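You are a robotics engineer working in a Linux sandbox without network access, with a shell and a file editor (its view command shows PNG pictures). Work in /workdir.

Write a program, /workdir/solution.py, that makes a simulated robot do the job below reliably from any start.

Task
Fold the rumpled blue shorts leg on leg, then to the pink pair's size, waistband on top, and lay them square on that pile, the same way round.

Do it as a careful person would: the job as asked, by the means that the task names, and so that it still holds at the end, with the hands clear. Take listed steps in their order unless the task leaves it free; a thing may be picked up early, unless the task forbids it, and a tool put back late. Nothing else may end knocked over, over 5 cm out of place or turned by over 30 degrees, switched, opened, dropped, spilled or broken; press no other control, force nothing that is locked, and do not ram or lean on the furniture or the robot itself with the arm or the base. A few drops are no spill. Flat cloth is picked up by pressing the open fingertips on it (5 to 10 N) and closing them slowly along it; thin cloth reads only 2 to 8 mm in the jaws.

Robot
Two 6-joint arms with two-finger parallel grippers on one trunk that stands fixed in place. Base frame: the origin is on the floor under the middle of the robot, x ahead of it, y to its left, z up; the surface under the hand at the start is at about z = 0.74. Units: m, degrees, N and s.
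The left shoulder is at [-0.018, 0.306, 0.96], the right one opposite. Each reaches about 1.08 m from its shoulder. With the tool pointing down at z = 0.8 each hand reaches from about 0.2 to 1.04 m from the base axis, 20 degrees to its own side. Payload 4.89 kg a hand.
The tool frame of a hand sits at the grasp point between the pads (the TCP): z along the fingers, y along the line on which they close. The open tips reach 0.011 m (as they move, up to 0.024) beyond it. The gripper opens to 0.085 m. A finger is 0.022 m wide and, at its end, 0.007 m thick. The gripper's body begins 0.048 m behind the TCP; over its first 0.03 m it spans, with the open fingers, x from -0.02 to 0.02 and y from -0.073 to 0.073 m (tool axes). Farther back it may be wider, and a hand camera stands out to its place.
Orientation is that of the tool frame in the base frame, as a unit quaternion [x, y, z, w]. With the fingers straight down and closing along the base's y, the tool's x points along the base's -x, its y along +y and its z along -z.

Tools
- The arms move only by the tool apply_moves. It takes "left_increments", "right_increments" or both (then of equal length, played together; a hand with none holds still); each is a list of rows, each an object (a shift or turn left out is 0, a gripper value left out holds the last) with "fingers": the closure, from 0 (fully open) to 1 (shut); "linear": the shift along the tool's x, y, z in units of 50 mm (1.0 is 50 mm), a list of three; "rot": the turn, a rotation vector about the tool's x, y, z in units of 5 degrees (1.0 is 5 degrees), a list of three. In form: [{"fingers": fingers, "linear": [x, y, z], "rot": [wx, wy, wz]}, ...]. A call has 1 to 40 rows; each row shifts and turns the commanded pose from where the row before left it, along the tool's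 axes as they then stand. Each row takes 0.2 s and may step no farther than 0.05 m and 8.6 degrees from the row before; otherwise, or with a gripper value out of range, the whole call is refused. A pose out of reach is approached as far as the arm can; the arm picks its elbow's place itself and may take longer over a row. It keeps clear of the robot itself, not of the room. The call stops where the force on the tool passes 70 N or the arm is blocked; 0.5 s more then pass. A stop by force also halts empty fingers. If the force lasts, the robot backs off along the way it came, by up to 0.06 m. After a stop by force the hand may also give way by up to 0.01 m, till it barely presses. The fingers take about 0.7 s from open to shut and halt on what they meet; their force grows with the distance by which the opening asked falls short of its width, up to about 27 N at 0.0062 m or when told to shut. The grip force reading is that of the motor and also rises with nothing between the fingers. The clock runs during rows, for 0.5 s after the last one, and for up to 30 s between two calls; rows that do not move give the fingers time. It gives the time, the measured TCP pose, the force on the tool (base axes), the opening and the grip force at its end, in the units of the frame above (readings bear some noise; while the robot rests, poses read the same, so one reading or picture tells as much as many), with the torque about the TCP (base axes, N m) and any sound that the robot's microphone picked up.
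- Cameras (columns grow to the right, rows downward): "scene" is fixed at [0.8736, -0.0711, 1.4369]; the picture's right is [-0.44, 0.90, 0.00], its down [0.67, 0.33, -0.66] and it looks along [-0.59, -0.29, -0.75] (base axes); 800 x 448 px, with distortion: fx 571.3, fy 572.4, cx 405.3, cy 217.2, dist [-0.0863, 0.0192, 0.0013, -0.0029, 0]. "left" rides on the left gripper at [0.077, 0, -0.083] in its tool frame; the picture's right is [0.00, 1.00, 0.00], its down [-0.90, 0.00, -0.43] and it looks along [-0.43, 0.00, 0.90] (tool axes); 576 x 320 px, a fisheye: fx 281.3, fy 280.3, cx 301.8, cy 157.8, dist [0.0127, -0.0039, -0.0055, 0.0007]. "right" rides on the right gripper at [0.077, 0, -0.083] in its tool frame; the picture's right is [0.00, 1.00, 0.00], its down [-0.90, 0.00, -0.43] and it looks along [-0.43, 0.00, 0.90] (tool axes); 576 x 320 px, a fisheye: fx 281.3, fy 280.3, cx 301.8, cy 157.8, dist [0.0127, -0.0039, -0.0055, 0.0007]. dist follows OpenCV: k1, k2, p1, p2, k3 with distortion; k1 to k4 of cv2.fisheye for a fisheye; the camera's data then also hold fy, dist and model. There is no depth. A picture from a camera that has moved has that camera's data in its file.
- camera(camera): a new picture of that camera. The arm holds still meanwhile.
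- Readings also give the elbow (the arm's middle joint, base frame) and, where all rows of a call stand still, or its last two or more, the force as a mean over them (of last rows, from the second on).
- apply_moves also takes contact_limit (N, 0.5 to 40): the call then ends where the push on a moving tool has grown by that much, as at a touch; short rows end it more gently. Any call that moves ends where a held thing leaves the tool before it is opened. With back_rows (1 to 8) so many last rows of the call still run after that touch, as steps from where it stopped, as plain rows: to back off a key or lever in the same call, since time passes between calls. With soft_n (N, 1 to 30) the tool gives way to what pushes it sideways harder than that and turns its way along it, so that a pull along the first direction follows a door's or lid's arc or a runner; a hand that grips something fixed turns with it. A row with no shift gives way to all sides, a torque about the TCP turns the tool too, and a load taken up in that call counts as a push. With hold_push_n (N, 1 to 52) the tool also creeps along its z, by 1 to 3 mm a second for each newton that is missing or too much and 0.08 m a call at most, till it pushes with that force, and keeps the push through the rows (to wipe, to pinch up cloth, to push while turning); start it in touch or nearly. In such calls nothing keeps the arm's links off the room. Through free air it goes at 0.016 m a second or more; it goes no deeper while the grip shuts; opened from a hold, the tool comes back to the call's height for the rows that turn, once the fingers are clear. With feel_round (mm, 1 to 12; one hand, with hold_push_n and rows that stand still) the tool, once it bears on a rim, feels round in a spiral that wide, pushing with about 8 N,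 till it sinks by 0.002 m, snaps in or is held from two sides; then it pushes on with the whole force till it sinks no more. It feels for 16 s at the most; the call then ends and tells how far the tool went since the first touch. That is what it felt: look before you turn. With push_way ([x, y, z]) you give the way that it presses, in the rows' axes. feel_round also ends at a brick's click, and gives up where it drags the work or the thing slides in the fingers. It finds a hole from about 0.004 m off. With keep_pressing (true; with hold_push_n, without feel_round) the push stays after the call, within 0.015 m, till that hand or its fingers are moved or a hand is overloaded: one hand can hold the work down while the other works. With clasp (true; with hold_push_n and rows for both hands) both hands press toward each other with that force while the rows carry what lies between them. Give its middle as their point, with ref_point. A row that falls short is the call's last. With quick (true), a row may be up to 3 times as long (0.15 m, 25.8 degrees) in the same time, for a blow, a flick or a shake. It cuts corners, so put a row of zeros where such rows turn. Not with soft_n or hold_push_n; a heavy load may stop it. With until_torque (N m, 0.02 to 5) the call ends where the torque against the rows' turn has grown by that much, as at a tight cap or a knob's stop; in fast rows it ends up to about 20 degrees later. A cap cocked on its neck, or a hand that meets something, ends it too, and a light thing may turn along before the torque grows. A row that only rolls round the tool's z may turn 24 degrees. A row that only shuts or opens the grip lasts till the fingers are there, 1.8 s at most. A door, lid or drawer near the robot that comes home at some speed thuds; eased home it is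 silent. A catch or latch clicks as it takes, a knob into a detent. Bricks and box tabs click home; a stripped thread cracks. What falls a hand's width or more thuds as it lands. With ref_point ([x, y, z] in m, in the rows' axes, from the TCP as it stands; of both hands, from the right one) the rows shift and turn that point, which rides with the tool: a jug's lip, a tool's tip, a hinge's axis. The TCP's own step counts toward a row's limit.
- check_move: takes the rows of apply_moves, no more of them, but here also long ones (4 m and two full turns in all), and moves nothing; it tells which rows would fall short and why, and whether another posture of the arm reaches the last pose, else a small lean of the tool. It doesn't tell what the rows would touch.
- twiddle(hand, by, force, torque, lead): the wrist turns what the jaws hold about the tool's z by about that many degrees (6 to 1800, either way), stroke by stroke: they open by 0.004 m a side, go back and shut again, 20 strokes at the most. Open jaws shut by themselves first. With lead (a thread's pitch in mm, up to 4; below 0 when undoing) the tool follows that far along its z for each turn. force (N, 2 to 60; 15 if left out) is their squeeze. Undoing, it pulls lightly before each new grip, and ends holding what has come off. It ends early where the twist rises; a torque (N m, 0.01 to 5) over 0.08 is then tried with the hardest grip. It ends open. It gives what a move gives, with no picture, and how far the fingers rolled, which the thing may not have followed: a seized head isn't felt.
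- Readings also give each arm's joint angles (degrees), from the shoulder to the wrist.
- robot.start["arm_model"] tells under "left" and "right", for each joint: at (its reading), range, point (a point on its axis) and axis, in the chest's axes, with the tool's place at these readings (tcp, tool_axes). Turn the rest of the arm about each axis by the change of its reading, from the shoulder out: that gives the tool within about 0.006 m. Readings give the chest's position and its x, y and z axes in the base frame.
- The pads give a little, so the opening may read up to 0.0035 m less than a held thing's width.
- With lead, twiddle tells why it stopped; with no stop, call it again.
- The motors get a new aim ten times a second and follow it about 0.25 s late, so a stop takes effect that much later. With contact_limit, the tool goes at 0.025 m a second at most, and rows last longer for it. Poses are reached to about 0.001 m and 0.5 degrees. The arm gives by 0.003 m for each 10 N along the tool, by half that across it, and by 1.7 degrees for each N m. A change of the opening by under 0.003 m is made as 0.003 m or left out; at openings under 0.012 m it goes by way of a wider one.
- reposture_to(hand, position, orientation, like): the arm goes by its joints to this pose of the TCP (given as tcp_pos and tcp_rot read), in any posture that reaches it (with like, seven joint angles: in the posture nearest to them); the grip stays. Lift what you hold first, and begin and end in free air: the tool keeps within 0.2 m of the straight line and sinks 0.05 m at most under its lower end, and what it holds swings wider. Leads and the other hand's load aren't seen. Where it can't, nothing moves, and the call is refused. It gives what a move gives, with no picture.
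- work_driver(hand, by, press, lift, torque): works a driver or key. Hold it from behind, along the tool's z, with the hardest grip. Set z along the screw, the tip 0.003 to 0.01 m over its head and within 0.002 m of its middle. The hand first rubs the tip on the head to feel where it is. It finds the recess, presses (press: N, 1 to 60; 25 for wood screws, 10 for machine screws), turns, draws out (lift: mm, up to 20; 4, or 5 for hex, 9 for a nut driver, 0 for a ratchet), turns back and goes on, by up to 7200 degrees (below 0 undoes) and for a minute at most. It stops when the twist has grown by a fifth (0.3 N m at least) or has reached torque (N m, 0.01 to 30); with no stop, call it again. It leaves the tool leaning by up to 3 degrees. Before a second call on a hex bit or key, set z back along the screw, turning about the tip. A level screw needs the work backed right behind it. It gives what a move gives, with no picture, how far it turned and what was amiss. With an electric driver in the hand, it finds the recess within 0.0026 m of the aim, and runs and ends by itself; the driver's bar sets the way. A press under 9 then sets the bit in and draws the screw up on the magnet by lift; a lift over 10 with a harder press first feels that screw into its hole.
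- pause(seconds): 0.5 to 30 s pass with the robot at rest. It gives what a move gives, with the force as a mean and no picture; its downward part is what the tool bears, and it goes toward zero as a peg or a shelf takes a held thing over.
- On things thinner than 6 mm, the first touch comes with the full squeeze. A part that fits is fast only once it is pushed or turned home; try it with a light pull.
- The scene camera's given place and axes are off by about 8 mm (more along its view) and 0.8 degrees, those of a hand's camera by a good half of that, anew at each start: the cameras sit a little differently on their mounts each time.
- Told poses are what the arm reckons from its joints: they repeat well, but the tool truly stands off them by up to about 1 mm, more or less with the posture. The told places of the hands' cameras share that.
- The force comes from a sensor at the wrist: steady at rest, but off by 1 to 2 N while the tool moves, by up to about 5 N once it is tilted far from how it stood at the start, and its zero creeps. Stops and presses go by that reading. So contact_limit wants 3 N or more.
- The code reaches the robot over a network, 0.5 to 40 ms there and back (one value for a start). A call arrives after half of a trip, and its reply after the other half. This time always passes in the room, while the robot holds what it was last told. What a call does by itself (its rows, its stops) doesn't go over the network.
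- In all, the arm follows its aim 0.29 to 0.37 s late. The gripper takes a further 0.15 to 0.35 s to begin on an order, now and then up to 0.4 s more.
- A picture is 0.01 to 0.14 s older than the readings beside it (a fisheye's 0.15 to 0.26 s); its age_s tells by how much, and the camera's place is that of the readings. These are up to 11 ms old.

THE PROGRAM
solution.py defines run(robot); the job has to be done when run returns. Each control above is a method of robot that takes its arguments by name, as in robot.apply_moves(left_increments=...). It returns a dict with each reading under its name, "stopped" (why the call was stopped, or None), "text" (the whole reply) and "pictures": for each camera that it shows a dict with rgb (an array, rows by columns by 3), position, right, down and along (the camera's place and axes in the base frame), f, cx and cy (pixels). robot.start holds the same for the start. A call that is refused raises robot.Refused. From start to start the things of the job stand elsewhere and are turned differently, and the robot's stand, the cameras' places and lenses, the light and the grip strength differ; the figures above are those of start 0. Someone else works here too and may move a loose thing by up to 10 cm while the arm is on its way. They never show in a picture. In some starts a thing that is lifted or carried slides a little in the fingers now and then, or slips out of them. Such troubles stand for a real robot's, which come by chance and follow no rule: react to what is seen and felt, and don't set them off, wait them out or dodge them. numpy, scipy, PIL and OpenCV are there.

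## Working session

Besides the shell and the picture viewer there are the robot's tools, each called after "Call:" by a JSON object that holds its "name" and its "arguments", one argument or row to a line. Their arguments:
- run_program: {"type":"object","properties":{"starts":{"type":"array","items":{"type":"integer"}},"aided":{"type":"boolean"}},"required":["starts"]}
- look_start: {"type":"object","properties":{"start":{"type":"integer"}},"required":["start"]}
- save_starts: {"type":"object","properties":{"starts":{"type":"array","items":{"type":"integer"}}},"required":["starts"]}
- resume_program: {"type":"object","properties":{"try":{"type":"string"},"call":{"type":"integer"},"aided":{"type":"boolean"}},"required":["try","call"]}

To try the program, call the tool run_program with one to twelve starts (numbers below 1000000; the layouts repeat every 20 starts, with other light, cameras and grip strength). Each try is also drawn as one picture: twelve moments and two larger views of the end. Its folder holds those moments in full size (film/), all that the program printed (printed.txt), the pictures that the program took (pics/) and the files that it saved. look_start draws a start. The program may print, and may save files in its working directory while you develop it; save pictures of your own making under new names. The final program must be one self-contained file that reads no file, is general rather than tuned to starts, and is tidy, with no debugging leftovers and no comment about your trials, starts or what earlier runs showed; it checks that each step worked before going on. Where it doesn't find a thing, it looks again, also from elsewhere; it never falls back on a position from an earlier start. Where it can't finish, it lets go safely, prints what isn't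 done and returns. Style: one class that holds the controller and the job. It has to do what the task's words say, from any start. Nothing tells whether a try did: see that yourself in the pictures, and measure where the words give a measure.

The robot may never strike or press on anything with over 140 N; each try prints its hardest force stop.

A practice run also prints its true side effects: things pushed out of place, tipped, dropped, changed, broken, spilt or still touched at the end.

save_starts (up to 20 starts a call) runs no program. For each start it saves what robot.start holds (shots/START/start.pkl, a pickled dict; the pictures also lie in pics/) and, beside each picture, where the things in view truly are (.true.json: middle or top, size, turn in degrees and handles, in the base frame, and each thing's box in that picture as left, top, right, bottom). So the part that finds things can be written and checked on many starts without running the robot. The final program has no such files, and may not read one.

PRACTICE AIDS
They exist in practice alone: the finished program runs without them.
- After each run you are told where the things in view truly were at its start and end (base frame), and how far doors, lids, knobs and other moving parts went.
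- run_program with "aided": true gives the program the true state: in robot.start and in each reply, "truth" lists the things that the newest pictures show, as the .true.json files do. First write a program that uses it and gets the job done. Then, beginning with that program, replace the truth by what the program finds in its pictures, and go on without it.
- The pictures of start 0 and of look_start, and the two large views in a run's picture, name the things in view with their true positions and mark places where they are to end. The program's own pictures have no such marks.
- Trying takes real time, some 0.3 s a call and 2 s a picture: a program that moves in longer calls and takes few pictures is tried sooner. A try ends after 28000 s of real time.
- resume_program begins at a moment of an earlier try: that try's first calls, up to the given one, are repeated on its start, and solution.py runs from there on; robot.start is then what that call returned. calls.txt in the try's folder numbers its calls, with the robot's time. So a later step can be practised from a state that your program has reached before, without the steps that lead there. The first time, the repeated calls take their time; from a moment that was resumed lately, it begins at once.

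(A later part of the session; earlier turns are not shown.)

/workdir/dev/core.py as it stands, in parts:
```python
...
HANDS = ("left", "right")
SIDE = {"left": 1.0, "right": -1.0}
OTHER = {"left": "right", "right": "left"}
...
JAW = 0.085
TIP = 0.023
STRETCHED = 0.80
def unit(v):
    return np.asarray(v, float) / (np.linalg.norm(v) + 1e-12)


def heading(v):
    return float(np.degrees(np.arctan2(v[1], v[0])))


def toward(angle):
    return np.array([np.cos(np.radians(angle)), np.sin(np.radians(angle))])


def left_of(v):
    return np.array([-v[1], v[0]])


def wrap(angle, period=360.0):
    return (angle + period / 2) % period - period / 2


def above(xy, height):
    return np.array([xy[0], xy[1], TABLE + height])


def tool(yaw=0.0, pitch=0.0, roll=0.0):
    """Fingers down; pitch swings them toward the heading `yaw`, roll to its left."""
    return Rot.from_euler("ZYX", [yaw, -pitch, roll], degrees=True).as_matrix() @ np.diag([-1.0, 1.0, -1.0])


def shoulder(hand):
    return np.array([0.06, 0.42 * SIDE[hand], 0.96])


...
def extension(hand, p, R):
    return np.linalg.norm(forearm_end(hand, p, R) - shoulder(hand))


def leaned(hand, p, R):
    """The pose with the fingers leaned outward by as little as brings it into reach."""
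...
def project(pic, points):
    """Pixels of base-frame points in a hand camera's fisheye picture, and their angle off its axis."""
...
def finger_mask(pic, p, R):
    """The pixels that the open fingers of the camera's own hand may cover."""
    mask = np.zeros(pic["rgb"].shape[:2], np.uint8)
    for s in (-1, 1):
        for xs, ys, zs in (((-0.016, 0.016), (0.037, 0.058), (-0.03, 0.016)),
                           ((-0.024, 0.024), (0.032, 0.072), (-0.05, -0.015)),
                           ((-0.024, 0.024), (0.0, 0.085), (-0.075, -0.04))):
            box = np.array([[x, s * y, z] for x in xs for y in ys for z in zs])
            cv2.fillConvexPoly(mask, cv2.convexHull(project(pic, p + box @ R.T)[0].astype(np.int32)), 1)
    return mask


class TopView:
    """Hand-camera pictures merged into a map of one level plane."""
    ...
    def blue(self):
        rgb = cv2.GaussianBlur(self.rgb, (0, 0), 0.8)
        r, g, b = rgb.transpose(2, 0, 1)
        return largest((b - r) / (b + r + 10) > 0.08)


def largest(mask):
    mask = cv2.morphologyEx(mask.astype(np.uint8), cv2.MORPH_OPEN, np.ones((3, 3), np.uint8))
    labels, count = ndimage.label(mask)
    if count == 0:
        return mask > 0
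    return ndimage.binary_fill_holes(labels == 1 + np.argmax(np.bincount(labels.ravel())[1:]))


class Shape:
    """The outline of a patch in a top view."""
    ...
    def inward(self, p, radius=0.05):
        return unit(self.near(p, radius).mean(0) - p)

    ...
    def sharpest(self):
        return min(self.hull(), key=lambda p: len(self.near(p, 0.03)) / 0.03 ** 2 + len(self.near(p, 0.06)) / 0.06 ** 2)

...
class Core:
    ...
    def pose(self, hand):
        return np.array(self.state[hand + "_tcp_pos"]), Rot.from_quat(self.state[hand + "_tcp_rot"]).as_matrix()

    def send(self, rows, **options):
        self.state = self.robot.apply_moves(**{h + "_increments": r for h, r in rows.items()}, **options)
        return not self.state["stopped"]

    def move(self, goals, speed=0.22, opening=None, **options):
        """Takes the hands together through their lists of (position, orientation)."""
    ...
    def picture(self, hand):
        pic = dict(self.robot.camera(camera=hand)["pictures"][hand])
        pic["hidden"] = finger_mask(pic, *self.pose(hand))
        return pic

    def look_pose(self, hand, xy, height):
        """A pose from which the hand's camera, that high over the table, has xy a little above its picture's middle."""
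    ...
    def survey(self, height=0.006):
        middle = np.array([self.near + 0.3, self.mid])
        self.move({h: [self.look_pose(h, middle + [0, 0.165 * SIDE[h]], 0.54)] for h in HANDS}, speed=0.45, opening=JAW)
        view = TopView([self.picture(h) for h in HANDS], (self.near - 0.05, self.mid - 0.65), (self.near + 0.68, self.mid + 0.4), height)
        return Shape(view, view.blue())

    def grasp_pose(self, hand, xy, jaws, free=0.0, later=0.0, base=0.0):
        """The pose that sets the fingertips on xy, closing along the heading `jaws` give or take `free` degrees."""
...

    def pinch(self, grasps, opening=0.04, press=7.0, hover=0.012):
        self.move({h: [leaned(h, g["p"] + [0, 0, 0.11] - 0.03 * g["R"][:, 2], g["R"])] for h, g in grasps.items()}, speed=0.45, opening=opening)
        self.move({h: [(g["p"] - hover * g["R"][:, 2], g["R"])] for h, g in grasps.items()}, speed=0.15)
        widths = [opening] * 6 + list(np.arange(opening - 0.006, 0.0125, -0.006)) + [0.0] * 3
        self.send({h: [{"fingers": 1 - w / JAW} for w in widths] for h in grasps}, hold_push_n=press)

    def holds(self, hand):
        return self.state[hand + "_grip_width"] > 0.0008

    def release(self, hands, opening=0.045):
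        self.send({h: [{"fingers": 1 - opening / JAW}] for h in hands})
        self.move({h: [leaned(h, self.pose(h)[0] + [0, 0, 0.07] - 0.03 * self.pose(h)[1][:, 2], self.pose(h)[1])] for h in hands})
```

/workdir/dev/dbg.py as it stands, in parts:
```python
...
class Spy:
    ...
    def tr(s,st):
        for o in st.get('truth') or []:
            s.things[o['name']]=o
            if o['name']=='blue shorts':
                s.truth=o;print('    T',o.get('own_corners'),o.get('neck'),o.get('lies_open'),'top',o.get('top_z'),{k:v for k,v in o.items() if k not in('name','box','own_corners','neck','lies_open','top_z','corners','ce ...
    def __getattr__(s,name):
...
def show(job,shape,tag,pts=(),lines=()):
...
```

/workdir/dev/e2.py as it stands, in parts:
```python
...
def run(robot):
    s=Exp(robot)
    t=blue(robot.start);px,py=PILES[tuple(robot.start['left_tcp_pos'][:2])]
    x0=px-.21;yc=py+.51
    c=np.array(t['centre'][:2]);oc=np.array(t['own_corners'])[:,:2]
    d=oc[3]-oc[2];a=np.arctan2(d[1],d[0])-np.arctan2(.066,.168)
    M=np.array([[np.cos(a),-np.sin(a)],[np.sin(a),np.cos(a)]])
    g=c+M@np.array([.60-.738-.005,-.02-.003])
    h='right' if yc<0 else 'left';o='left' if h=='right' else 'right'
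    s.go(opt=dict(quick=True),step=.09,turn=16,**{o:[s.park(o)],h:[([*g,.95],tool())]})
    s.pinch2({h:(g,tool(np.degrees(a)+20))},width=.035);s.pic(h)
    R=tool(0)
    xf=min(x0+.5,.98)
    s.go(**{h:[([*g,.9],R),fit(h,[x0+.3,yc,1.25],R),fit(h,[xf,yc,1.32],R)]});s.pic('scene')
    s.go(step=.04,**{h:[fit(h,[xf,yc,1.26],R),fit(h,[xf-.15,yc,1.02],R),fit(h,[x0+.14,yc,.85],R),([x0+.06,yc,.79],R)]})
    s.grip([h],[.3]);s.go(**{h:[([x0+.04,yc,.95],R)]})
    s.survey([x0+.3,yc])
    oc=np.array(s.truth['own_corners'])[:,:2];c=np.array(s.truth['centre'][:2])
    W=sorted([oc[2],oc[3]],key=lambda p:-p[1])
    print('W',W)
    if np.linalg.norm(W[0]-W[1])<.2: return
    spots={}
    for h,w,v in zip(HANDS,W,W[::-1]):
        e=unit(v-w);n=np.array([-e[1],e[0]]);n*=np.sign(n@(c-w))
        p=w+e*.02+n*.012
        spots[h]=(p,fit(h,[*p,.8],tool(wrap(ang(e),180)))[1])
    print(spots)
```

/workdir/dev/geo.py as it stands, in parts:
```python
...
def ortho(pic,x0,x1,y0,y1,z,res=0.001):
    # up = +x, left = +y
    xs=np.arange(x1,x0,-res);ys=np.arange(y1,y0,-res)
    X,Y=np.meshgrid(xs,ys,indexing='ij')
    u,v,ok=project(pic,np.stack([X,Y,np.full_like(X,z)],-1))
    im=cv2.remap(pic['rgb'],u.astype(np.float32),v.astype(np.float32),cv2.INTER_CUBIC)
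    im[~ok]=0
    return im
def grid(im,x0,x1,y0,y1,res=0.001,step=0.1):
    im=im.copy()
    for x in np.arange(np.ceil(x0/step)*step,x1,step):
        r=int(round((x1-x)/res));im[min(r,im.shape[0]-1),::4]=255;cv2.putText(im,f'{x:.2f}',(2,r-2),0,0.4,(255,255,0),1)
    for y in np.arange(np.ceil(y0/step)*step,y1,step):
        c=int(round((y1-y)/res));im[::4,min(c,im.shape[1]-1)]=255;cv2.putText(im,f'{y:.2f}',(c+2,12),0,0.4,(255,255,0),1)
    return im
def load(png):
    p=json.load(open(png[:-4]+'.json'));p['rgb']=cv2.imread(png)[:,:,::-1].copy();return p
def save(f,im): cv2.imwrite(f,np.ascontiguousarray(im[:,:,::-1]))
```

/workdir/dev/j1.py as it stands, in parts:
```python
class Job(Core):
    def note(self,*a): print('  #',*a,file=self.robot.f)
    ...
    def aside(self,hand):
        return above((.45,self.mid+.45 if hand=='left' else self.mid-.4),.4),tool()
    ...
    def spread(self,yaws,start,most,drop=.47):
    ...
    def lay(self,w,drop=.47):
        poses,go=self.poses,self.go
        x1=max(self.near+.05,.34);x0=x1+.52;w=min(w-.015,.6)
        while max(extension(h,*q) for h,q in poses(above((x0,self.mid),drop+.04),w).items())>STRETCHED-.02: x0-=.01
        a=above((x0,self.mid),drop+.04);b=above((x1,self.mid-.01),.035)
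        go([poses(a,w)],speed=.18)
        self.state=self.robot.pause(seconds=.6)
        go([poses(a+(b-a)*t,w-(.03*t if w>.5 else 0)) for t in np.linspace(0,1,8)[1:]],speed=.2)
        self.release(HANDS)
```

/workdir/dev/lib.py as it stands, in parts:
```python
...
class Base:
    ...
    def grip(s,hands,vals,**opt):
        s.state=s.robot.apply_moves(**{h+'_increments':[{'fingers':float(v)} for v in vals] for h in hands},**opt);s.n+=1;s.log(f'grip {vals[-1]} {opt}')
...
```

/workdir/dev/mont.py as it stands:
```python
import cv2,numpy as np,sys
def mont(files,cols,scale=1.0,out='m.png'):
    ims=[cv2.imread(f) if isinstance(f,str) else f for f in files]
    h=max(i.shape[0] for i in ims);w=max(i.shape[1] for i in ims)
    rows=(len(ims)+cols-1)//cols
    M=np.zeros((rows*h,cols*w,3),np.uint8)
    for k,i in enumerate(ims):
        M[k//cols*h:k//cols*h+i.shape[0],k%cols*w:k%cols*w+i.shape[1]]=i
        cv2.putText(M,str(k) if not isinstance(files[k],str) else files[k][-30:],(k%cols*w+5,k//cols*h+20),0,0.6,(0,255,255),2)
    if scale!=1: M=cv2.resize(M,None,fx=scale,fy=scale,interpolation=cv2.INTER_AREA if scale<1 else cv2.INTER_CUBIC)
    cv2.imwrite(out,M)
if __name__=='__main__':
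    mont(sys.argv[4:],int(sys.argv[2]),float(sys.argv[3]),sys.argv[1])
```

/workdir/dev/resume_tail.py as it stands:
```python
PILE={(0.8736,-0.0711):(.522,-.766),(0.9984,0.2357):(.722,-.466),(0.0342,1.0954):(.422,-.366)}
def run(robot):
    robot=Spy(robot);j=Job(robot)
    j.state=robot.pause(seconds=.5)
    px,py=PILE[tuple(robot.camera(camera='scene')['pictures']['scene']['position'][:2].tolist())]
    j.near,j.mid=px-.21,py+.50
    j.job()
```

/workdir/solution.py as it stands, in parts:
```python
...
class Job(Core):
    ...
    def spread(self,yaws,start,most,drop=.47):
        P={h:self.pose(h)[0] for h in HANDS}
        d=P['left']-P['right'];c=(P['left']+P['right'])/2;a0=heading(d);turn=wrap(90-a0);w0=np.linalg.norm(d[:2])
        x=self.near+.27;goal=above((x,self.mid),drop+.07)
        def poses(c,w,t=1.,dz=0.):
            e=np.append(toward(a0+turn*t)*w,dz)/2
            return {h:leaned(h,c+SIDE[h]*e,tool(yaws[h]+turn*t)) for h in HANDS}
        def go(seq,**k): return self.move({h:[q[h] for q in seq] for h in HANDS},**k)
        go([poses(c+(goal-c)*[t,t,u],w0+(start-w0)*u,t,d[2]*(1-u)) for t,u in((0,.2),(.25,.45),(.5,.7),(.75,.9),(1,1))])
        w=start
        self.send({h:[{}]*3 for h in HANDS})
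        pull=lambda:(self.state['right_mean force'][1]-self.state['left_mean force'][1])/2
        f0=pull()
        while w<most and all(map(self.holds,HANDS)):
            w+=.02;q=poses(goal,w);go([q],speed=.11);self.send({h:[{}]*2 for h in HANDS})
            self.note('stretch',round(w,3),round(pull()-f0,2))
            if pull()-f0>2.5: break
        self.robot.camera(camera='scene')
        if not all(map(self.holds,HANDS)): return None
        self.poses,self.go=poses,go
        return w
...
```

View /workdir/dev/m1.png

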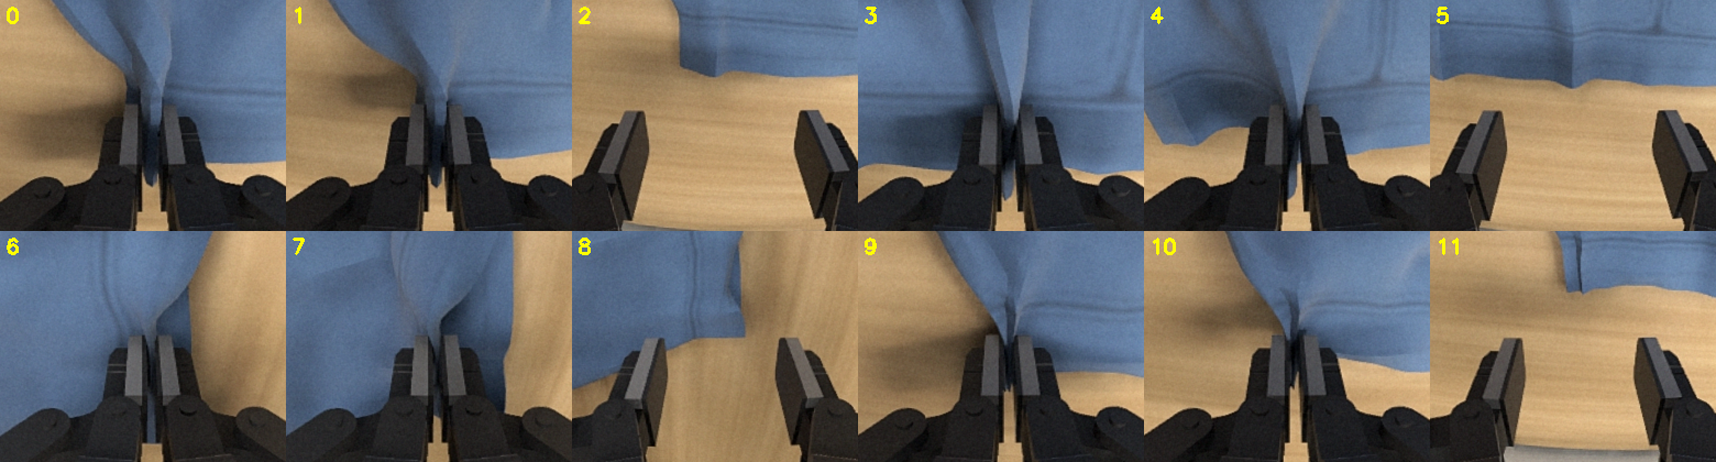

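```bash
cd /workdir
cd dev; python3 -c "
from geo import *
b=(0.38,0.76,-0.62,-0.2);ims=[]
for f in ['../runs/002_start9/pics/007_right.png','../runs/002_start9/pics/002_right.png']:
    im=grid(ortho(load(f),*b,0.771,.0006),*b,.0006,.05)
    a=np.radians(-89);u=np.array([np.cos(a),np.sin(a)]);v=np.array([-u[1],u[0]])
    P=[np.array([.572,-.416])+u*.317/2*i+v*.278/2*j for i,j in[(1,1),(1,-1),(-1,-1),(-1,1)]]
    cv2.polylines(im,[np.int32([((b[3]-p[1])/.0006,(b[1]-p[0])/.0006) for p in P])],True,(0,255,0))
    ims.append(im)
save('m1.png',np.hstack(ims))
"
```

```text
(no output)
```

View /workdir/dev/m1.png

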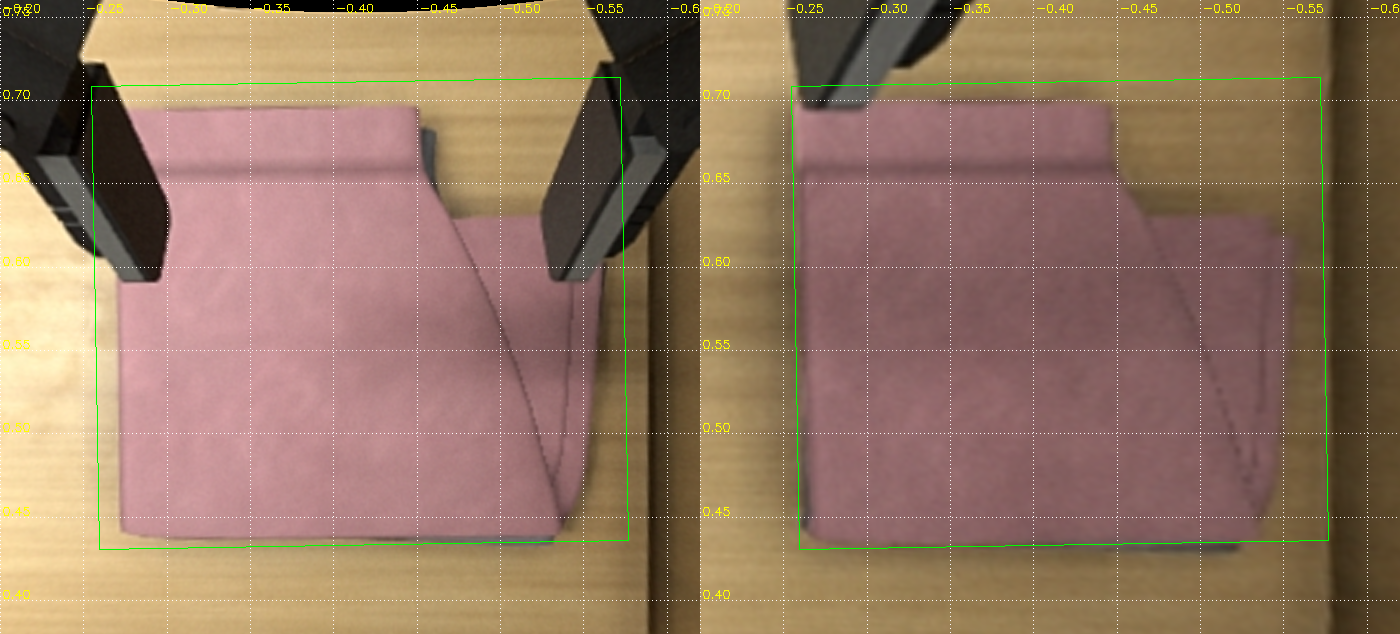

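```bash
cd /workdir
python3 - <<'E'
s=open('dev/core.py').read()
a=s.index('    def pinch(');b=s.index('    def holds')
s=s[:a]+'''    def fingers(self, hands, widths, **options):
        self.send({h: [{"fingers": 1 - w / JAW} for w in widths] for h in hands}, **options)

    def pinch(self, grasps, opening=0.04, press=6.0, hover=0.008):
        self.move({h: [leaned(h, g["p"] + [0, 0, 0.08] - 0.03 * g["R"][:, 2], g["R"])] for h, g in grasps.items()}, speed=0.45, opening=opening)
        self.move({h: [(g["p"] - hover * g["R"][:, 2], g["R"])] for h, g in grasps.items()}, speed=0.15)
        self.fingers(grasps, [opening] * 5, hold_push_n=press)
        self.fingers(grasps, list(np.arange(opening - 0.01, 0.0145, -0.01)) + [0.0032])
        self.fingers(grasps, [0.0])
        weak = [h for h in grasps if self.state[h + "_grip_force"] < 18]
        if weak:
            self.fingers(weak, [0.0032, 0.0])

'''+s[b:]
open('dev/core.py','w').write(s)
E
cat > dev/e6.py <<'E'
    def at(self,xy,yaw,base=0.):
        return {'p':above(xy,base+.026),'R':tool(yaw),'yaw':yaw}
    def arc(self,src,dst,rise=.42,speed=.15,end=.034):
        self.move({h:[leaned(h,above(src[h]['p'][:2]+(dst[h]-src[h]['p'][:2])*(1-np.cos(t))/2,.03+(end-.03)*t/np.pi+rise*np.linalg.norm(dst[h]-src[h]['p'][:2])*np.sin(t)),src[h]['R']) for t in np.linspace(0,np.pi,11)[1:]] for h in src},speed=speed)
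    def T(self): return np.array(self.robot.truth['own_corners']+[self.robot.truth['neck']])[:,:2]
    def job(self):
        sh=self.survey()
        W=sorted(self.T()[2:4],key=lambda p:-p[1]);e=unit(W[0]-W[1]);n=left_of(e)
        g={'right':self.at(W[0]-e*.008+n*.02,heading(e)-90)}
        self.move({'left':[self.aside('left')]},speed=.45)
        self.pinch(g);self.arc(g,{'right':W[1]+e*.008+n*.02});self.release(['right'])
        sh=self.survey();show(self,sh,'band')
        w=self.T()[2:4].mean(0)
        pts=sh.points[np.abs((sh.points-w)@n-.02)<.008];m=((pts-w)@e).max();self.note('band',m)
        a=heading(e)-90
        gs={'right':self.at(w+e*.018+n*.014,a+90),'left':self.at(w+e*(min(m,.19)-.018)+n*.014,a-90)}
        R=tool(a-90,30);gs['left']['p']=gs['left']['p']+[0,0,-.018]-TIP*R[:,2];gs['left']['R']=R
        self.pinch(gs,opening=.05,hover=.012)
        for h in HANDS: self.robot.camera(camera=h)
        d=min(m,.19)-.036
        w=self.spread({h:g['yaw'] for h,g in gs.items()},d+.012,0)
        self.lay(w+.015)
        sh=self.survey();show(self,sh,'leg')
E
cat dev/core.py dev/dbg.py dev/j1.py dev/e6.py dev/resume_tail.py | sed 's/x0=x1+.52/x0=x1+.6/' > solution.py
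```

```text
(no output)
```

Call:
{"name": "resume_program", "arguments": {
  "try": "004_start0",
  "call": 56,
  "aided": true
}}

```text
start 0: the program crashed; ended at 150 s after 28 calls; force stops 0; side effects: sleep shorts is still touched; picture: runs/009_start0/film.png
truly, at the start (base frame, m): blue shorts middle [0.58, -0.301, 0.762], its own corners (two of the hem, then the upper outer ends) [[0.577, -0.32, 0.741], [0.613, -0.212, 0.741], [0.501, -0.314, 0.778], [0.668, -0.246, 0.741]], the middle of its top edge [0.614, -0.246, 0.741], 28% lying open; white miniature middle [0.569, 0.107, 0.768], turned -84.0 degrees; teal miniature middle [0.505, 0.107, 0.768], turned -86.0 degrees; orange miniature middle [0.633, 0.107, 0.768], turned -95.0 degrees; folded pink shorts middle [0.522, -0.766, 0.764], turned -89.0 degrees; red miniature middle [0.569, 0.171, 0.768], turned -89.0 degrees; purple miniature middle [0.505, 0.171, 0.768], turned -91.0 degrees; folded grey shorts middle [0.504, -0.781, 0.748], turned -91.0 degrees; blue miniature middle [0.633, 0.171, 0.768], turned -87.0 degrees; ribboned lid middle [0.402, 0.17, 0.769], turned 0.0 degrees; pink miniature middle [0.569, 0.235, 0.768], turned -94.0 degrees; yellow miniature middle [0.505, 0.235, 0.768], turned -96.0 degrees; green miniature middle [0.633, 0.235, 0.768], turned -92.0 degrees
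truly, at the end (base frame, m): blue shorts middle [0.667, -0.364, 0.777], its own corners (two of the hem, then the upper outer ends) [[0.366, -0.568, 0.756], [0.883, -0.204, 0.767], [0.767, -0.44, 0.902], [0.765, -0.422, 0.898]], the middle of its top edge [0.824, -0.359, 0.81], 43% lying open; white miniature middle [0.569, 0.107, 0.768], turned -84.0 degrees
Traceback (most recent call last):
  File "solution.py", line 379, in run
    j.job()
    ~~~~~^^
  File "solution.py", line 371, in job
    self.lay(w+.015)
             ~^~~~~
TypeError: unsupported operand type(s) for +: 'NoneType' and 'float'
```

```bash
cd /workdir; grep -v "^    T\|camera\|quick" runs/009*/log.txt | cut -c1-290 | tail -14; python3 dev/mont.py dev/m1.png 2 1.5 runs/009*/v*.png
```

```text
[9 t=105.4 r=12] right=5 hold_push_n=6.0 | r [0.739, -0.065, 0.765] F[-1.5, -0.9, 7.2] w40.7 g1
[10 t=107.6 r=20] right=3 | r [0.741, -0.066, 0.767] F[-0.8, -2.3, 11.0] w4.7 g6
[11 t=113.2 r=39] right=1 | r [0.741, -0.066, 0.767] F[-0.8, -2.4, 10.8] w4.7 g6
[12 t=120.0 r=56] right=2 | r [0.741, -0.066, 0.768] F[-0.1, -0.7, 0.7] w4.7 g6
[13 t=124.7 r=70] right=20 | r [0.772, -0.429, 0.771] F[-1.5, 2.4, 10.8] w4.7 g6
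[14 t=127.5 r=79] right=1 | r [0.773, -0.43, 0.773] F[-0.3, -0.2, -0.4] w44.6 g0
[15 t=128.8 r=82] right=3 | r [0.772, -0.43, 0.867] F[-0.1, -0.4, -0.1] w44.6 g0
  # band 0.3390712784481979
[20 t=136.3 r=92] right=4 left=4 | l [0.765, -0.242, 0.778] F[0.3, -0.8, -0.5] w50.0 g0 | r [0.782, -0.412, 0.778] F[0.4, 0.1, 0.5] w50.8 g0
[21 t=137.9 r=98] right=5 left=5 hold_push_n=6.0 | l [0.766, -0.249, 0.766] F[0.0, -0.5, 0.2] w50.0 g0 | r [0.782, -0.412, 0.771] F[0.7, -0.2, 2.7] w50.8 g0
[22 t=145.0 r=131] right=4 left=4 | l [0.766, -0.248, 0.766] F[0.0, -0.7, 1.9] w2.9 g0 | r [0.782, -0.413, 0.774] F[1.7, 0.2, 8.1] w9.4 g10
[23 t=146.8 r=144] right=1 left=1 | l [0.766, -0.248, 0.766] F[0.0, -0.8, 2.0] w0.7 g27 | r [0.782, -0.413, 0.774] F[1.5, -1.1, 9.4] w5.8 g20
[26 t=148.4 r=154] left=16 right=16 | l [0.749, -0.242, 0.916] F[0.3, -1.2, -1.2] w0.0 g22 | r [0.763, -0.406, 0.918] F[-0.3, -0.7, -1.9] w2.9 g27 stopped in row 5 (left hand): the held thing left the tool; the commanded pose is now the measured one
[27 t=149.6 r=159] left=3 right=3 | l [0.749, -0.243, 0.916] F[-0.1, -1.1, -0.3] w0.0 g22 | r [0.762, -0.406, 0.919] F[-0.1, 0.1, -2.0] w2.9 g27
```

View /workdir/dev/m1.png

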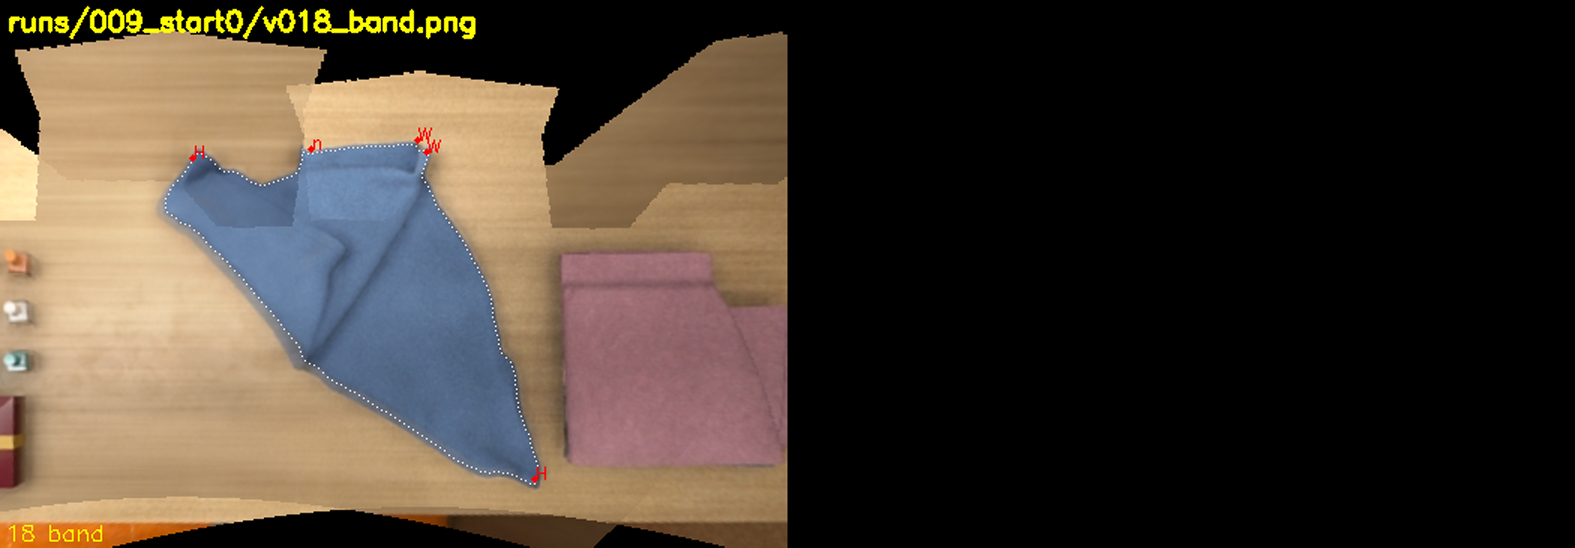

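```bash
cd /workdir
grep -A1 "camera=scene" runs/006*/log.txt | tail -1; grep -A1 "camera=scene" runs/004_start{0,18}/log.txt | grep T
python3 - <<'E'
s=open('dev/core.py').read()
s=s.replace('''(((-0.016, 0.016), (0.037, 0.058), (-0.03, 0.016)),
                           ((-0.024, 0.024), (0.032, 0.072), (-0.05, -0.015)),
                           ((-0.024, 0.024), (0.0, 0.085), (-0.075, -0.04)))''','''(((-0.016, 0.016), (0.037, 0.057), (-0.03, 0.015)),
                           ((-0.02, 0.022), (0.034, 0.072), (-0.05, -0.022)))''')
a=s.index('    def pinch(');b=s.index('    def holds')
s=s[:a]+'''    def push(self, hand):
        return -np.dot(self.state[hand + "_ft_force"], self.pose(hand)[1][:, 2])

    def pinch(self, grasps, opening=0.04, press=6.0, hover=0.008):
        self.move({h: [leaned(h, g["p"] + [0, 0, 0.08] - 0.03 * g["R"][:, 2], g["R"])] for h, g in grasps.items()}, speed=0.45, opening=opening)
        self.move({h: [(g["p"] - hover * g["R"][:, 2], g["R"])] for h, g in grasps.items()}, speed=0.15)
        light = list(grasps)
        for _ in range(4):
            self.fingers(light, [opening] * 5, hold_push_n=press)
            light = [h for h in light if self.push(h) < 0.6 * press]
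            if not light:
                break
        self.fingers(grasps, list(np.arange(opening - 0.01, 0.0145, -0.01)) + [0.0032])
        self.fingers(grasps, [0.0])

'''+s[b:]
open('dev/core.py','w').write(s)
E
cat > dev/j2.py <<'E'
class Lost(Exception): pass
class Job(Core):
    def note(self,*a): print('  #',*a,file=self.robot.f)
    def T(self): return np.array(self.robot.truth['own_corners']+[self.robot.truth['neck']])[:,:2]
    def carry(self,goals,**k):
        ok=self.move(goals,**k)
        if not all(map(self.holds,goals)): raise Lost
        return ok
    def wait(self,t): self.state=self.robot.pause(seconds=t)
    def trail(self,hand,yaw,length):
        s=SIDE[hand];x=max(self.near+0.19,.45)
        top=length+0.04
        y0=self.mid-s*0.2
        R=tool(yaw)
        while extension(hand,*leaned(hand,above((x,y0),top),R))>STRETCHED-.02: y0+=s*.01
        y1=self.mid+s*0.30
        p=self.pose(hand)[0]
        a=above((x,y0),top)
        self.carry({hand:[leaned(hand,p+[0,0,.12],R)]+[leaned(hand,p+(a-p)*[t,t,0]+[0,0,.12+(a[2]-p[2]-.12)*u],R) for t,u in((.2,.4),(.55,.8),(.8,1),(1,1))]})
        self.wait(.8)
        self.robot.camera(camera=hand)
        b=above((x,y1),max(top-0.8*abs(y1-y0),.15))
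        self.carry({hand:[leaned(hand,a+(b-a)*[t,t,t**1.15],R) for t in np.linspace(0,1,7)[1:]]},speed=.18)
        o=OTHER[hand]
        self.move({o:[self.look_pose(o,(x+.13,y0-s*.03),.48)]},speed=.45,opening=JAW)
        view=TopView([self.picture(o)],(self.near-.05,self.mid-.65),(self.near+.68,self.mid+.4),.008)
        m=view.blue()&((y1-view.xy[...,1])*s>.05)
        sh=Shape(view,largest(m))
        tip=sh.outline[np.argmax(np.linalg.norm(sh.outline-(b[:2]+[0,s*.1]),axis=1))]
        n=sh.inward(tip)
        show(self,sh,'tail',[tip+n*.022])
        return tip,n
    def aside(self,hand):
        return above((.45,max(self.mid+.45,.3) if hand=='left' else self.mid-.4),.4),tool()
    def grasp_any(self,xy,jaws,free):
        gs={h:self.grasp_pose(h,xy,jaws,free) for h in HANDS}
        h=min(HANDS,key=lambda h:np.linalg.norm(xy-shoulder(h)[:2]))
        self.move({OTHER[h]:[self.aside(OTHER[h])]},speed=.45)
        return h,gs[h]
    def hang(self,yaws,height):
        P={h:self.pose(h)[0] for h in HANDS}
        d=P['left']-P['right'];c=(P['left']+P['right'])/2;a0=heading(d);turn=wrap(90-a0);w0=np.linalg.norm(d)
        goal=above((max(self.near+.22,.48),self.mid),height)
        def poses(c,w,t=1.,dz=0.):
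            e=np.append(toward(a0+turn*t)*np.sqrt(w*w-dz*dz),dz)/2
            return {h:leaned(h,c+SIDE[h]*e,tool(yaws[h]+turn*t)) for h in HANDS}
        def go(seq,**k): return self.carry({h:[q[h] for q in seq] for h in HANDS},**k)
        go([poses(c+(goal-c)*[t,t,u],w0,t,d[2]*(1-u)) for t,u in((0.1,.2),(.35,.45),(.6,.7),(.85,.9),(1,1))])
        self.poses,self.go,self.goal=poses,go,goal
        return w0
    def span(self): return np.linalg.norm(self.pose('left')[0]-self.pose('right')[0])
    def farthest(self,x,y,z,w):
        while max(extension(h,*q) for h,q in self.poses(above((x,y),z),w).items())>STRETCHED-.015: x-=.01
        return above((x,y),z)
    def open_out(self,sh):
        tip=sh.sharpest();n=sh.inward(tip)
        hand,g=self.grasp_any(tip+.022*n,heading(n)+90,90)
        self.pinch({hand:g});yaws={hand:g['yaw']}
        for k in range(2):
            tip,n=self.trail(hand,yaws[hand],[.56,.67][k])
            o=OTHER[hand];g=self.grasp_pose(o,tip+.022*n,heading(n)+90,free=90);yaws[o]=g['yaw']
            self.pinch({o:g})
            if k==0:
                p=self.pose(hand)[0];self.move({hand:[leaned(hand,p-[0,SIDE[hand]*.12,0.03],self.pose(hand)[1])]})
                self.release([hand],JAW);self.move({hand:[self.aside(hand)]},speed=.45);hand=o
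        w=self.hang(yaws,.54)
        self.go([self.poses(self.goal,.64)],contact_limit=4)
        w=min(self.span()-.02,.6)
        x1=max(self.near+.06,.36)
        a=self.farthest(min(x1+.48,.9),self.mid-.01,.46,w);b=above((x1,self.mid-.02),.04)
        self.go([self.poses(a,w)],speed=.18);self.wait(.5)
        self.go([self.poses(a+(b-a)*t,w-(.06*t*t if w>.5 else 0)) for t in np.linspace(0,1,8)[1:]],speed=.2)
        self.release(HANDS)
    def pull(self):
        self.send({h:[{}]*2 for h in HANDS})
        return (self.state['right_mean force'][1]-self.state['left_mean force'][1])/2
    def lay_flat(self,sh,W):
        W=sorted(W,key=lambda p:-p[1]);e=unit(W[0]-W[1]);n=left_of(e)*np.sign(left_of(e)@(sh.centre-W[0]))
        turn=wrap(90-heading(e))
        if self.V['wg']==0: gs={h:self.grasp_pose(h,w-SIDE[h]*e*.022+n*.012,heading(n),free=60,later=turn) for h,w in zip(HANDS,W)}
        else: gs={h:self.grasp_pose(h,w-SIDE[h]*e*.015+n*.015,heading(n-SIDE[h]*e),free=60,later=turn) for h,w in zip(HANDS,W)}
        self.pinch(gs)
        w=self.hang({h:g['yaw'] for h,g in gs.items()},.53)
        f0=self.pull();self.note('pull0',f0,w)
        while w<.35:
            w+=.01;self.go([self.poses(self.goal,w)]);f=self.pull();self.note('pull',f,w)
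            if f>1.5: break
        self.robot.camera(camera='left')
        x1=max(self.near+.035,.36)
        a=self.farthest(x1+.53,self.mid,.50,w);b=above((x1,self.mid),.03)
        if self.V['swing']:
            self.go([self.poses(a,w)]+[self.poses(a+(b-a)*t,w) for t in np.linspace(0,1,12)[1:]],speed=.42)
        else:
            self.go([self.poses(a,w)],speed=.18);self.wait(.5)
            self.go([self.poses(a+(b-a)*t,w) for t in np.linspace(0,1,8)[1:]],speed=.2)
        self.release(HANDS)
    def arc(self,src,dst,end,rise=.42,speed=.16):
        return {h:[leaned(h,above(src[h]+(dst[h]-src[h])*(1-np.cos(t))/2,.03+(end-.03)*t/np.pi+rise*np.linalg.norm(dst[h]-src[h])*np.sin(t)),self.R[h]) for t in np.linspace(0,np.pi,13)[1:]] for h in src}
    def fold(self,src,dst,gs,end):
        self.R={h:tool(g['yaw']) for h,g in gs.items()}
        d=unit(sum(dst[h]-src[h] for h in src));slide=0
        while max(np.linalg.norm(dst[h]-slide*d-shoulder(h)[:2]) for h in src)>(1.02 if len(src)==2 else .92) and slide<.25: slide+=.01
        self.note('slide',slide)
        path=self.arc({h:src[h]-slide*d for h in src},{h:dst[h]-slide*d for h in src},end)
        if slide:
            for h in src:
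                r=np.linalg.norm(dst[h]-src[h])/2;up=src[h]+d*r*(1-np.cos(.6));z=.03+r*np.sin(.6)*.92
                path[h]=[leaned(h,above(up,z),self.R[h]),leaned(h,above(up-slide*d,z),self.R[h])]+path[h][3:]
        self.carry(path,speed=.16)
        self.release(list(src))
    def fold_legs(self):
        T=self.T();H=sorted(T[:2],key=lambda p:-p[1]);W=sorted(T[2:4],key=lambda p:-p[1])
        e=unit(W[0]-W[1]);d=-left_of(e)
        w=[W[0]-e*.01+d*.022,W[1]+e*.01+d*.022];hm=[H[0]-e*.012-d*.025,H[1]+e*.012-d*.025]
        hh='right' if np.linalg.norm(hm[0]-shoulder('right')[:2])<min(.98,np.linalg.norm(hm[1]-shoulder('left')[:2])) else 'left'
        src={hh:hm[0],OTHER[hh]:w[0]};dst={hh:hm[1],OTHER[hh]:w[1]}
        gs={h:self.grasp_pose(h,src[h],heading(e),free=30) for h in HANDS}
        self.pinch(gs);self.fold(src,dst,gs,.036)
    def fold_waist(self,sh):
        T=self.T();w=T[2:4].mean(0);hm=T[:2].mean(0)
        d=toward(heading(hm-w)+12);e=left_of(d)
        pts=sh.points[np.abs((sh.points-w)@d-.025)<.01];m=pts.mean(0)
        pts=sh.points[np.abs((sh.points-m)@e)<.012];m=m+d*((pts-m)@d).min()
        src=m+d*.014;dst=m+d*(.54-.014)
        h=min(HANDS,key=lambda h:np.linalg.norm(dst-shoulder(h)[:2]))
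        self.move({OTHER[h]:[self.aside(OTHER[h])]},speed=.45)
        gs={h:self.grasp_pose(h,src,heading(d),base=.003)}
        self.pinch(gs,opening=.05);self.fold({h:src},{h:dst},gs,.036)
    def stack(self,sh):
        (cx,cy),sz,a=cv2.minAreaRect(sh.outline.astype(np.float32));a=wrap(a,90);d=toward(a);e=left_of(d)
        lo=(sh.points@d).min();m=sh.points[np.abs(sh.points@d-lo-.03)<.01].mean(0);m=m+d*(lo-m@d)
        off=(sh.points@e).max()-m@e
        h='right';self.move({'left':[self.aside('left')]},speed=.45)
        ins,op=[(.012,.055),(.025,.08)][self.V['cg']]
        g=self.grasp_pose(h,m+d*ins,a,base=.01);g['yaw']=a-90;g['R']=tool(a-90)
        self.pinch({h:g},opening=op,hover=.012);self.robot.camera(camera=h)
        p=g['p'];R=tool(-90);end=np.array([self.px-.137+ins,self.py+.153-off])
        top=above(p[:2]+d*.17,.34)
        self.carry({h:[leaned(h,above(p[:2]+d*.04,.12),g['R']),leaned(h,top,g['R']),leaned(h,above(end+[.3,0],.35),R)]},speed=.15)
        self.wait(.8)
        self.move({'left':[leaned('left',above((.45,max(self.mid-.1,-.2)),.25),tool(-80,40))]},speed=.45);self.robot.camera(camera='left')
        self.move({'left':[self.aside('left')]},speed=.45)
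        Q=tool(-90,0,-20 if np.linalg.norm(end-shoulder(h)[:2])<.3 else 0)
        self.carry({h:[leaned(h,above(end+[.29,0],.31),R),(above(end+[.14,0],.17),R),(above(end,.07),Q)]},speed=.12)
        self.robot.camera(camera=h)
        self.release([h],op)
        self.move({h:[self.look_pose(h,(self.px+.1,self.py+.1),.42)]},speed=.45,opening=JAW)
        view=TopView([self.picture(h)],(self.near-.05,self.mid-.75),(self.near+.68,self.mid+.3),.035)
        show(self,Shape(view,view.blue()),'end')
    def job(self):
        for ya,hh in((60,.42),(-60,.42)):
            self.move({h:[leaned(h,above((max(self.near+.2,.45),self.mid+.2*SIDE[h]),hh-.08),tool(ya*SIDE[h],-10))] for h in HANDS},speed=.45)
            for h in HANDS: self.picture(h)
        stage='heap'
        for _ in range(8):
            sh=self.survey();show(self,sh,f'{stage} a={sh.area:.3f} {self.V}')
            T=self.T();W=T[2:4]
            try:
                if stage=='flat' and self.robot.truth['lies_open']>.8: self.fold_legs();stage='leg'
                elif stage=='leg': self.fold_waist(sh);stage='folded'
                elif stage=='folded': self.stack(sh);return
                elif np.linalg.norm(W[0]-W[1])>.28 and max(np.linalg.norm(sh.outline-w,axis=1).min() for w in W)<.02: self.lay_flat(sh,W);stage='flat'
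                else: self.open_out(sh);stage='open'
            except Lost:
                self.note('LOST');stage='heap'
                hs=[h for h in HANDS if self.holds(h)]
                if hs:
                    h=hs[0];self.move({OTHER[h]:[self.aside(OTHER[h])]},speed=.45)
                    self.move({h:[leaned(h,above((max(self.near+.25,.45),self.mid),.12),self.pose(h)[1])]});self.release(hs)
def run(robot):
    robot=Spy(robot);j=Job(robot)
    j.px,j.py=robot.things['folded pink shorts']['centre'][:2]
    k=STARTS.index(tuple(robot.start['left_tcp_pos'][:2]))
    j.V=dict(wg=k%2,swing=k//2%2,cg=k//4%2)
    j.near,j.mid=j.px-.21,j.py+.50
    j.job()
E
python3 -c "
import pickle
print('STARTS=',[tuple(pickle.load(open(f'shots/{i}/start.pkl','rb'))['left_tcp_pos'][:2]) for i in range(20)])" >> dev/dbg.py
cat dev/core.py dev/dbg.py dev/j2.py > solution.py
cat > dev/fake.py <<'E'
"""dry run: kinematic fake robot to catch exceptions"""
import sys,pickle,json,os;sys.path.insert(0,'/workdir');os.chdir('/tmp')
import numpy as np,solution as S
from scipy.spatial.transform import Rotation as Rot
import cv2
class Fake:
    class Refused(Exception): pass
    def __init__(s,i):
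        s.start=pickle.load(open(f'/workdir/shots/{i}/start.pkl','rb'));s.st=dict(s.start);s.st['text']=''
        s.start['truth']=sum([json.load(open(f'/workdir/shots/{i}/pics/000_{c}.true.json'))['things'] for c in('scene','left','right')],[])
        px,py=[o for o in s.start['truth'] if 'pink s' in o['name']][0]['centre'][:2];s.M=np.array([max(px-.18,.36),py+.5]);s.k=0
    def pause(s,seconds): return s.st
    def apply_moves(s,**k):
        for h in S.HANDS:
            p=np.array(s.st[h+'_tcp_pos']);R=Rot.from_quat(s.st[h+'_tcp_rot'])
            for r in k.get(h+'_increments',[]):
                m=3 if k.get('quick') else 1
                assert np.linalg.norm(r.get('linear',0))<=m and np.linalg.norm(r.get('rot',0))<=1.72*m
                p=p+R.apply(r.get('linear',[0,0,0]))*.05;R=R*Rot.from_rotvec(np.array(r.get('rot',[0,0,0]))*5,degrees=True)
                if 'fingers' in r: assert 0<=r['fingers']<=1;s.st[h+'_grip_width']=max(.085*(1-r['fingers']),.004)
                if S.extension(h,p,R.as_matrix())>.815: print('reach',h,p.round(2))
            s.st[h+'_tcp_pos']=p.tolist();s.st[h+'_tcp_rot']=R.as_quat().tolist();s.st[h+'_mean force']=[0,0,0]
        return s.st
    def camera(s,camera):
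        p=np.array(s.st[camera+'_tcp_pos']);R=Rot.from_quat(s.st[camera+'_tcp_rot']).as_matrix()
        pic=dict(s.start['pictures'][camera],position=p+R@[.077,0,-.083],right=R[:,1],down=R@[-.9,0,-.43],along=R@[-.43,0,.9])
        P=s.M+np.array([[.47,.29],[.47,-.29],[0,-.185],[0,.185]]);im=np.full((320,576,3),(200,160,100),np.uint8)
        cv2.fillPoly(im,[S.project(pic,np.c_[P,[.74]*4])[0].astype(np.int32)],(70,110,160));pic['rgb']=im;s.k+=1
        if s.k<8: P[2]=P[3]
        return dict(s.st,pictures={camera:pic},truth=[dict(name='blue shorts',own_corners=np.c_[P,[.74]*4].tolist(),neck=[*s.M,.74],lies_open=.9)])
for i in sys.argv[1:]: print(i);S.run(Fake(int(i)))
E
python3 dev/fake.py 0 18 6 5 7
```

```text
    T [[0.747, 0.271, 0.828], [0.696, -0.2, 0.822], [0.811, -0.124, 1.248], [0.801, 0.185, 1.249]] [0.82, 0.027, 1.215] 0.17 top 1.273 
runs/004_start0/log.txt-    T [[0.563, -0.61, 1.268], [0.605, 0.084, 1.188], [0.56, -0.081, 0.892], [0.573, -0.378, 0.867]] [0.601, -0.246, 0.891] 0.17 top 1.273 
runs/004_start18/log.txt-    T [[0.751, 0.347, 1.215], [0.801, -0.307, 1.264], [0.766, -0.067, 0.873], [0.817, 0.149, 0.883]] [0.777, 0.031, 0.904] 0.23 top 1.273 
0
18
6
5
7
```

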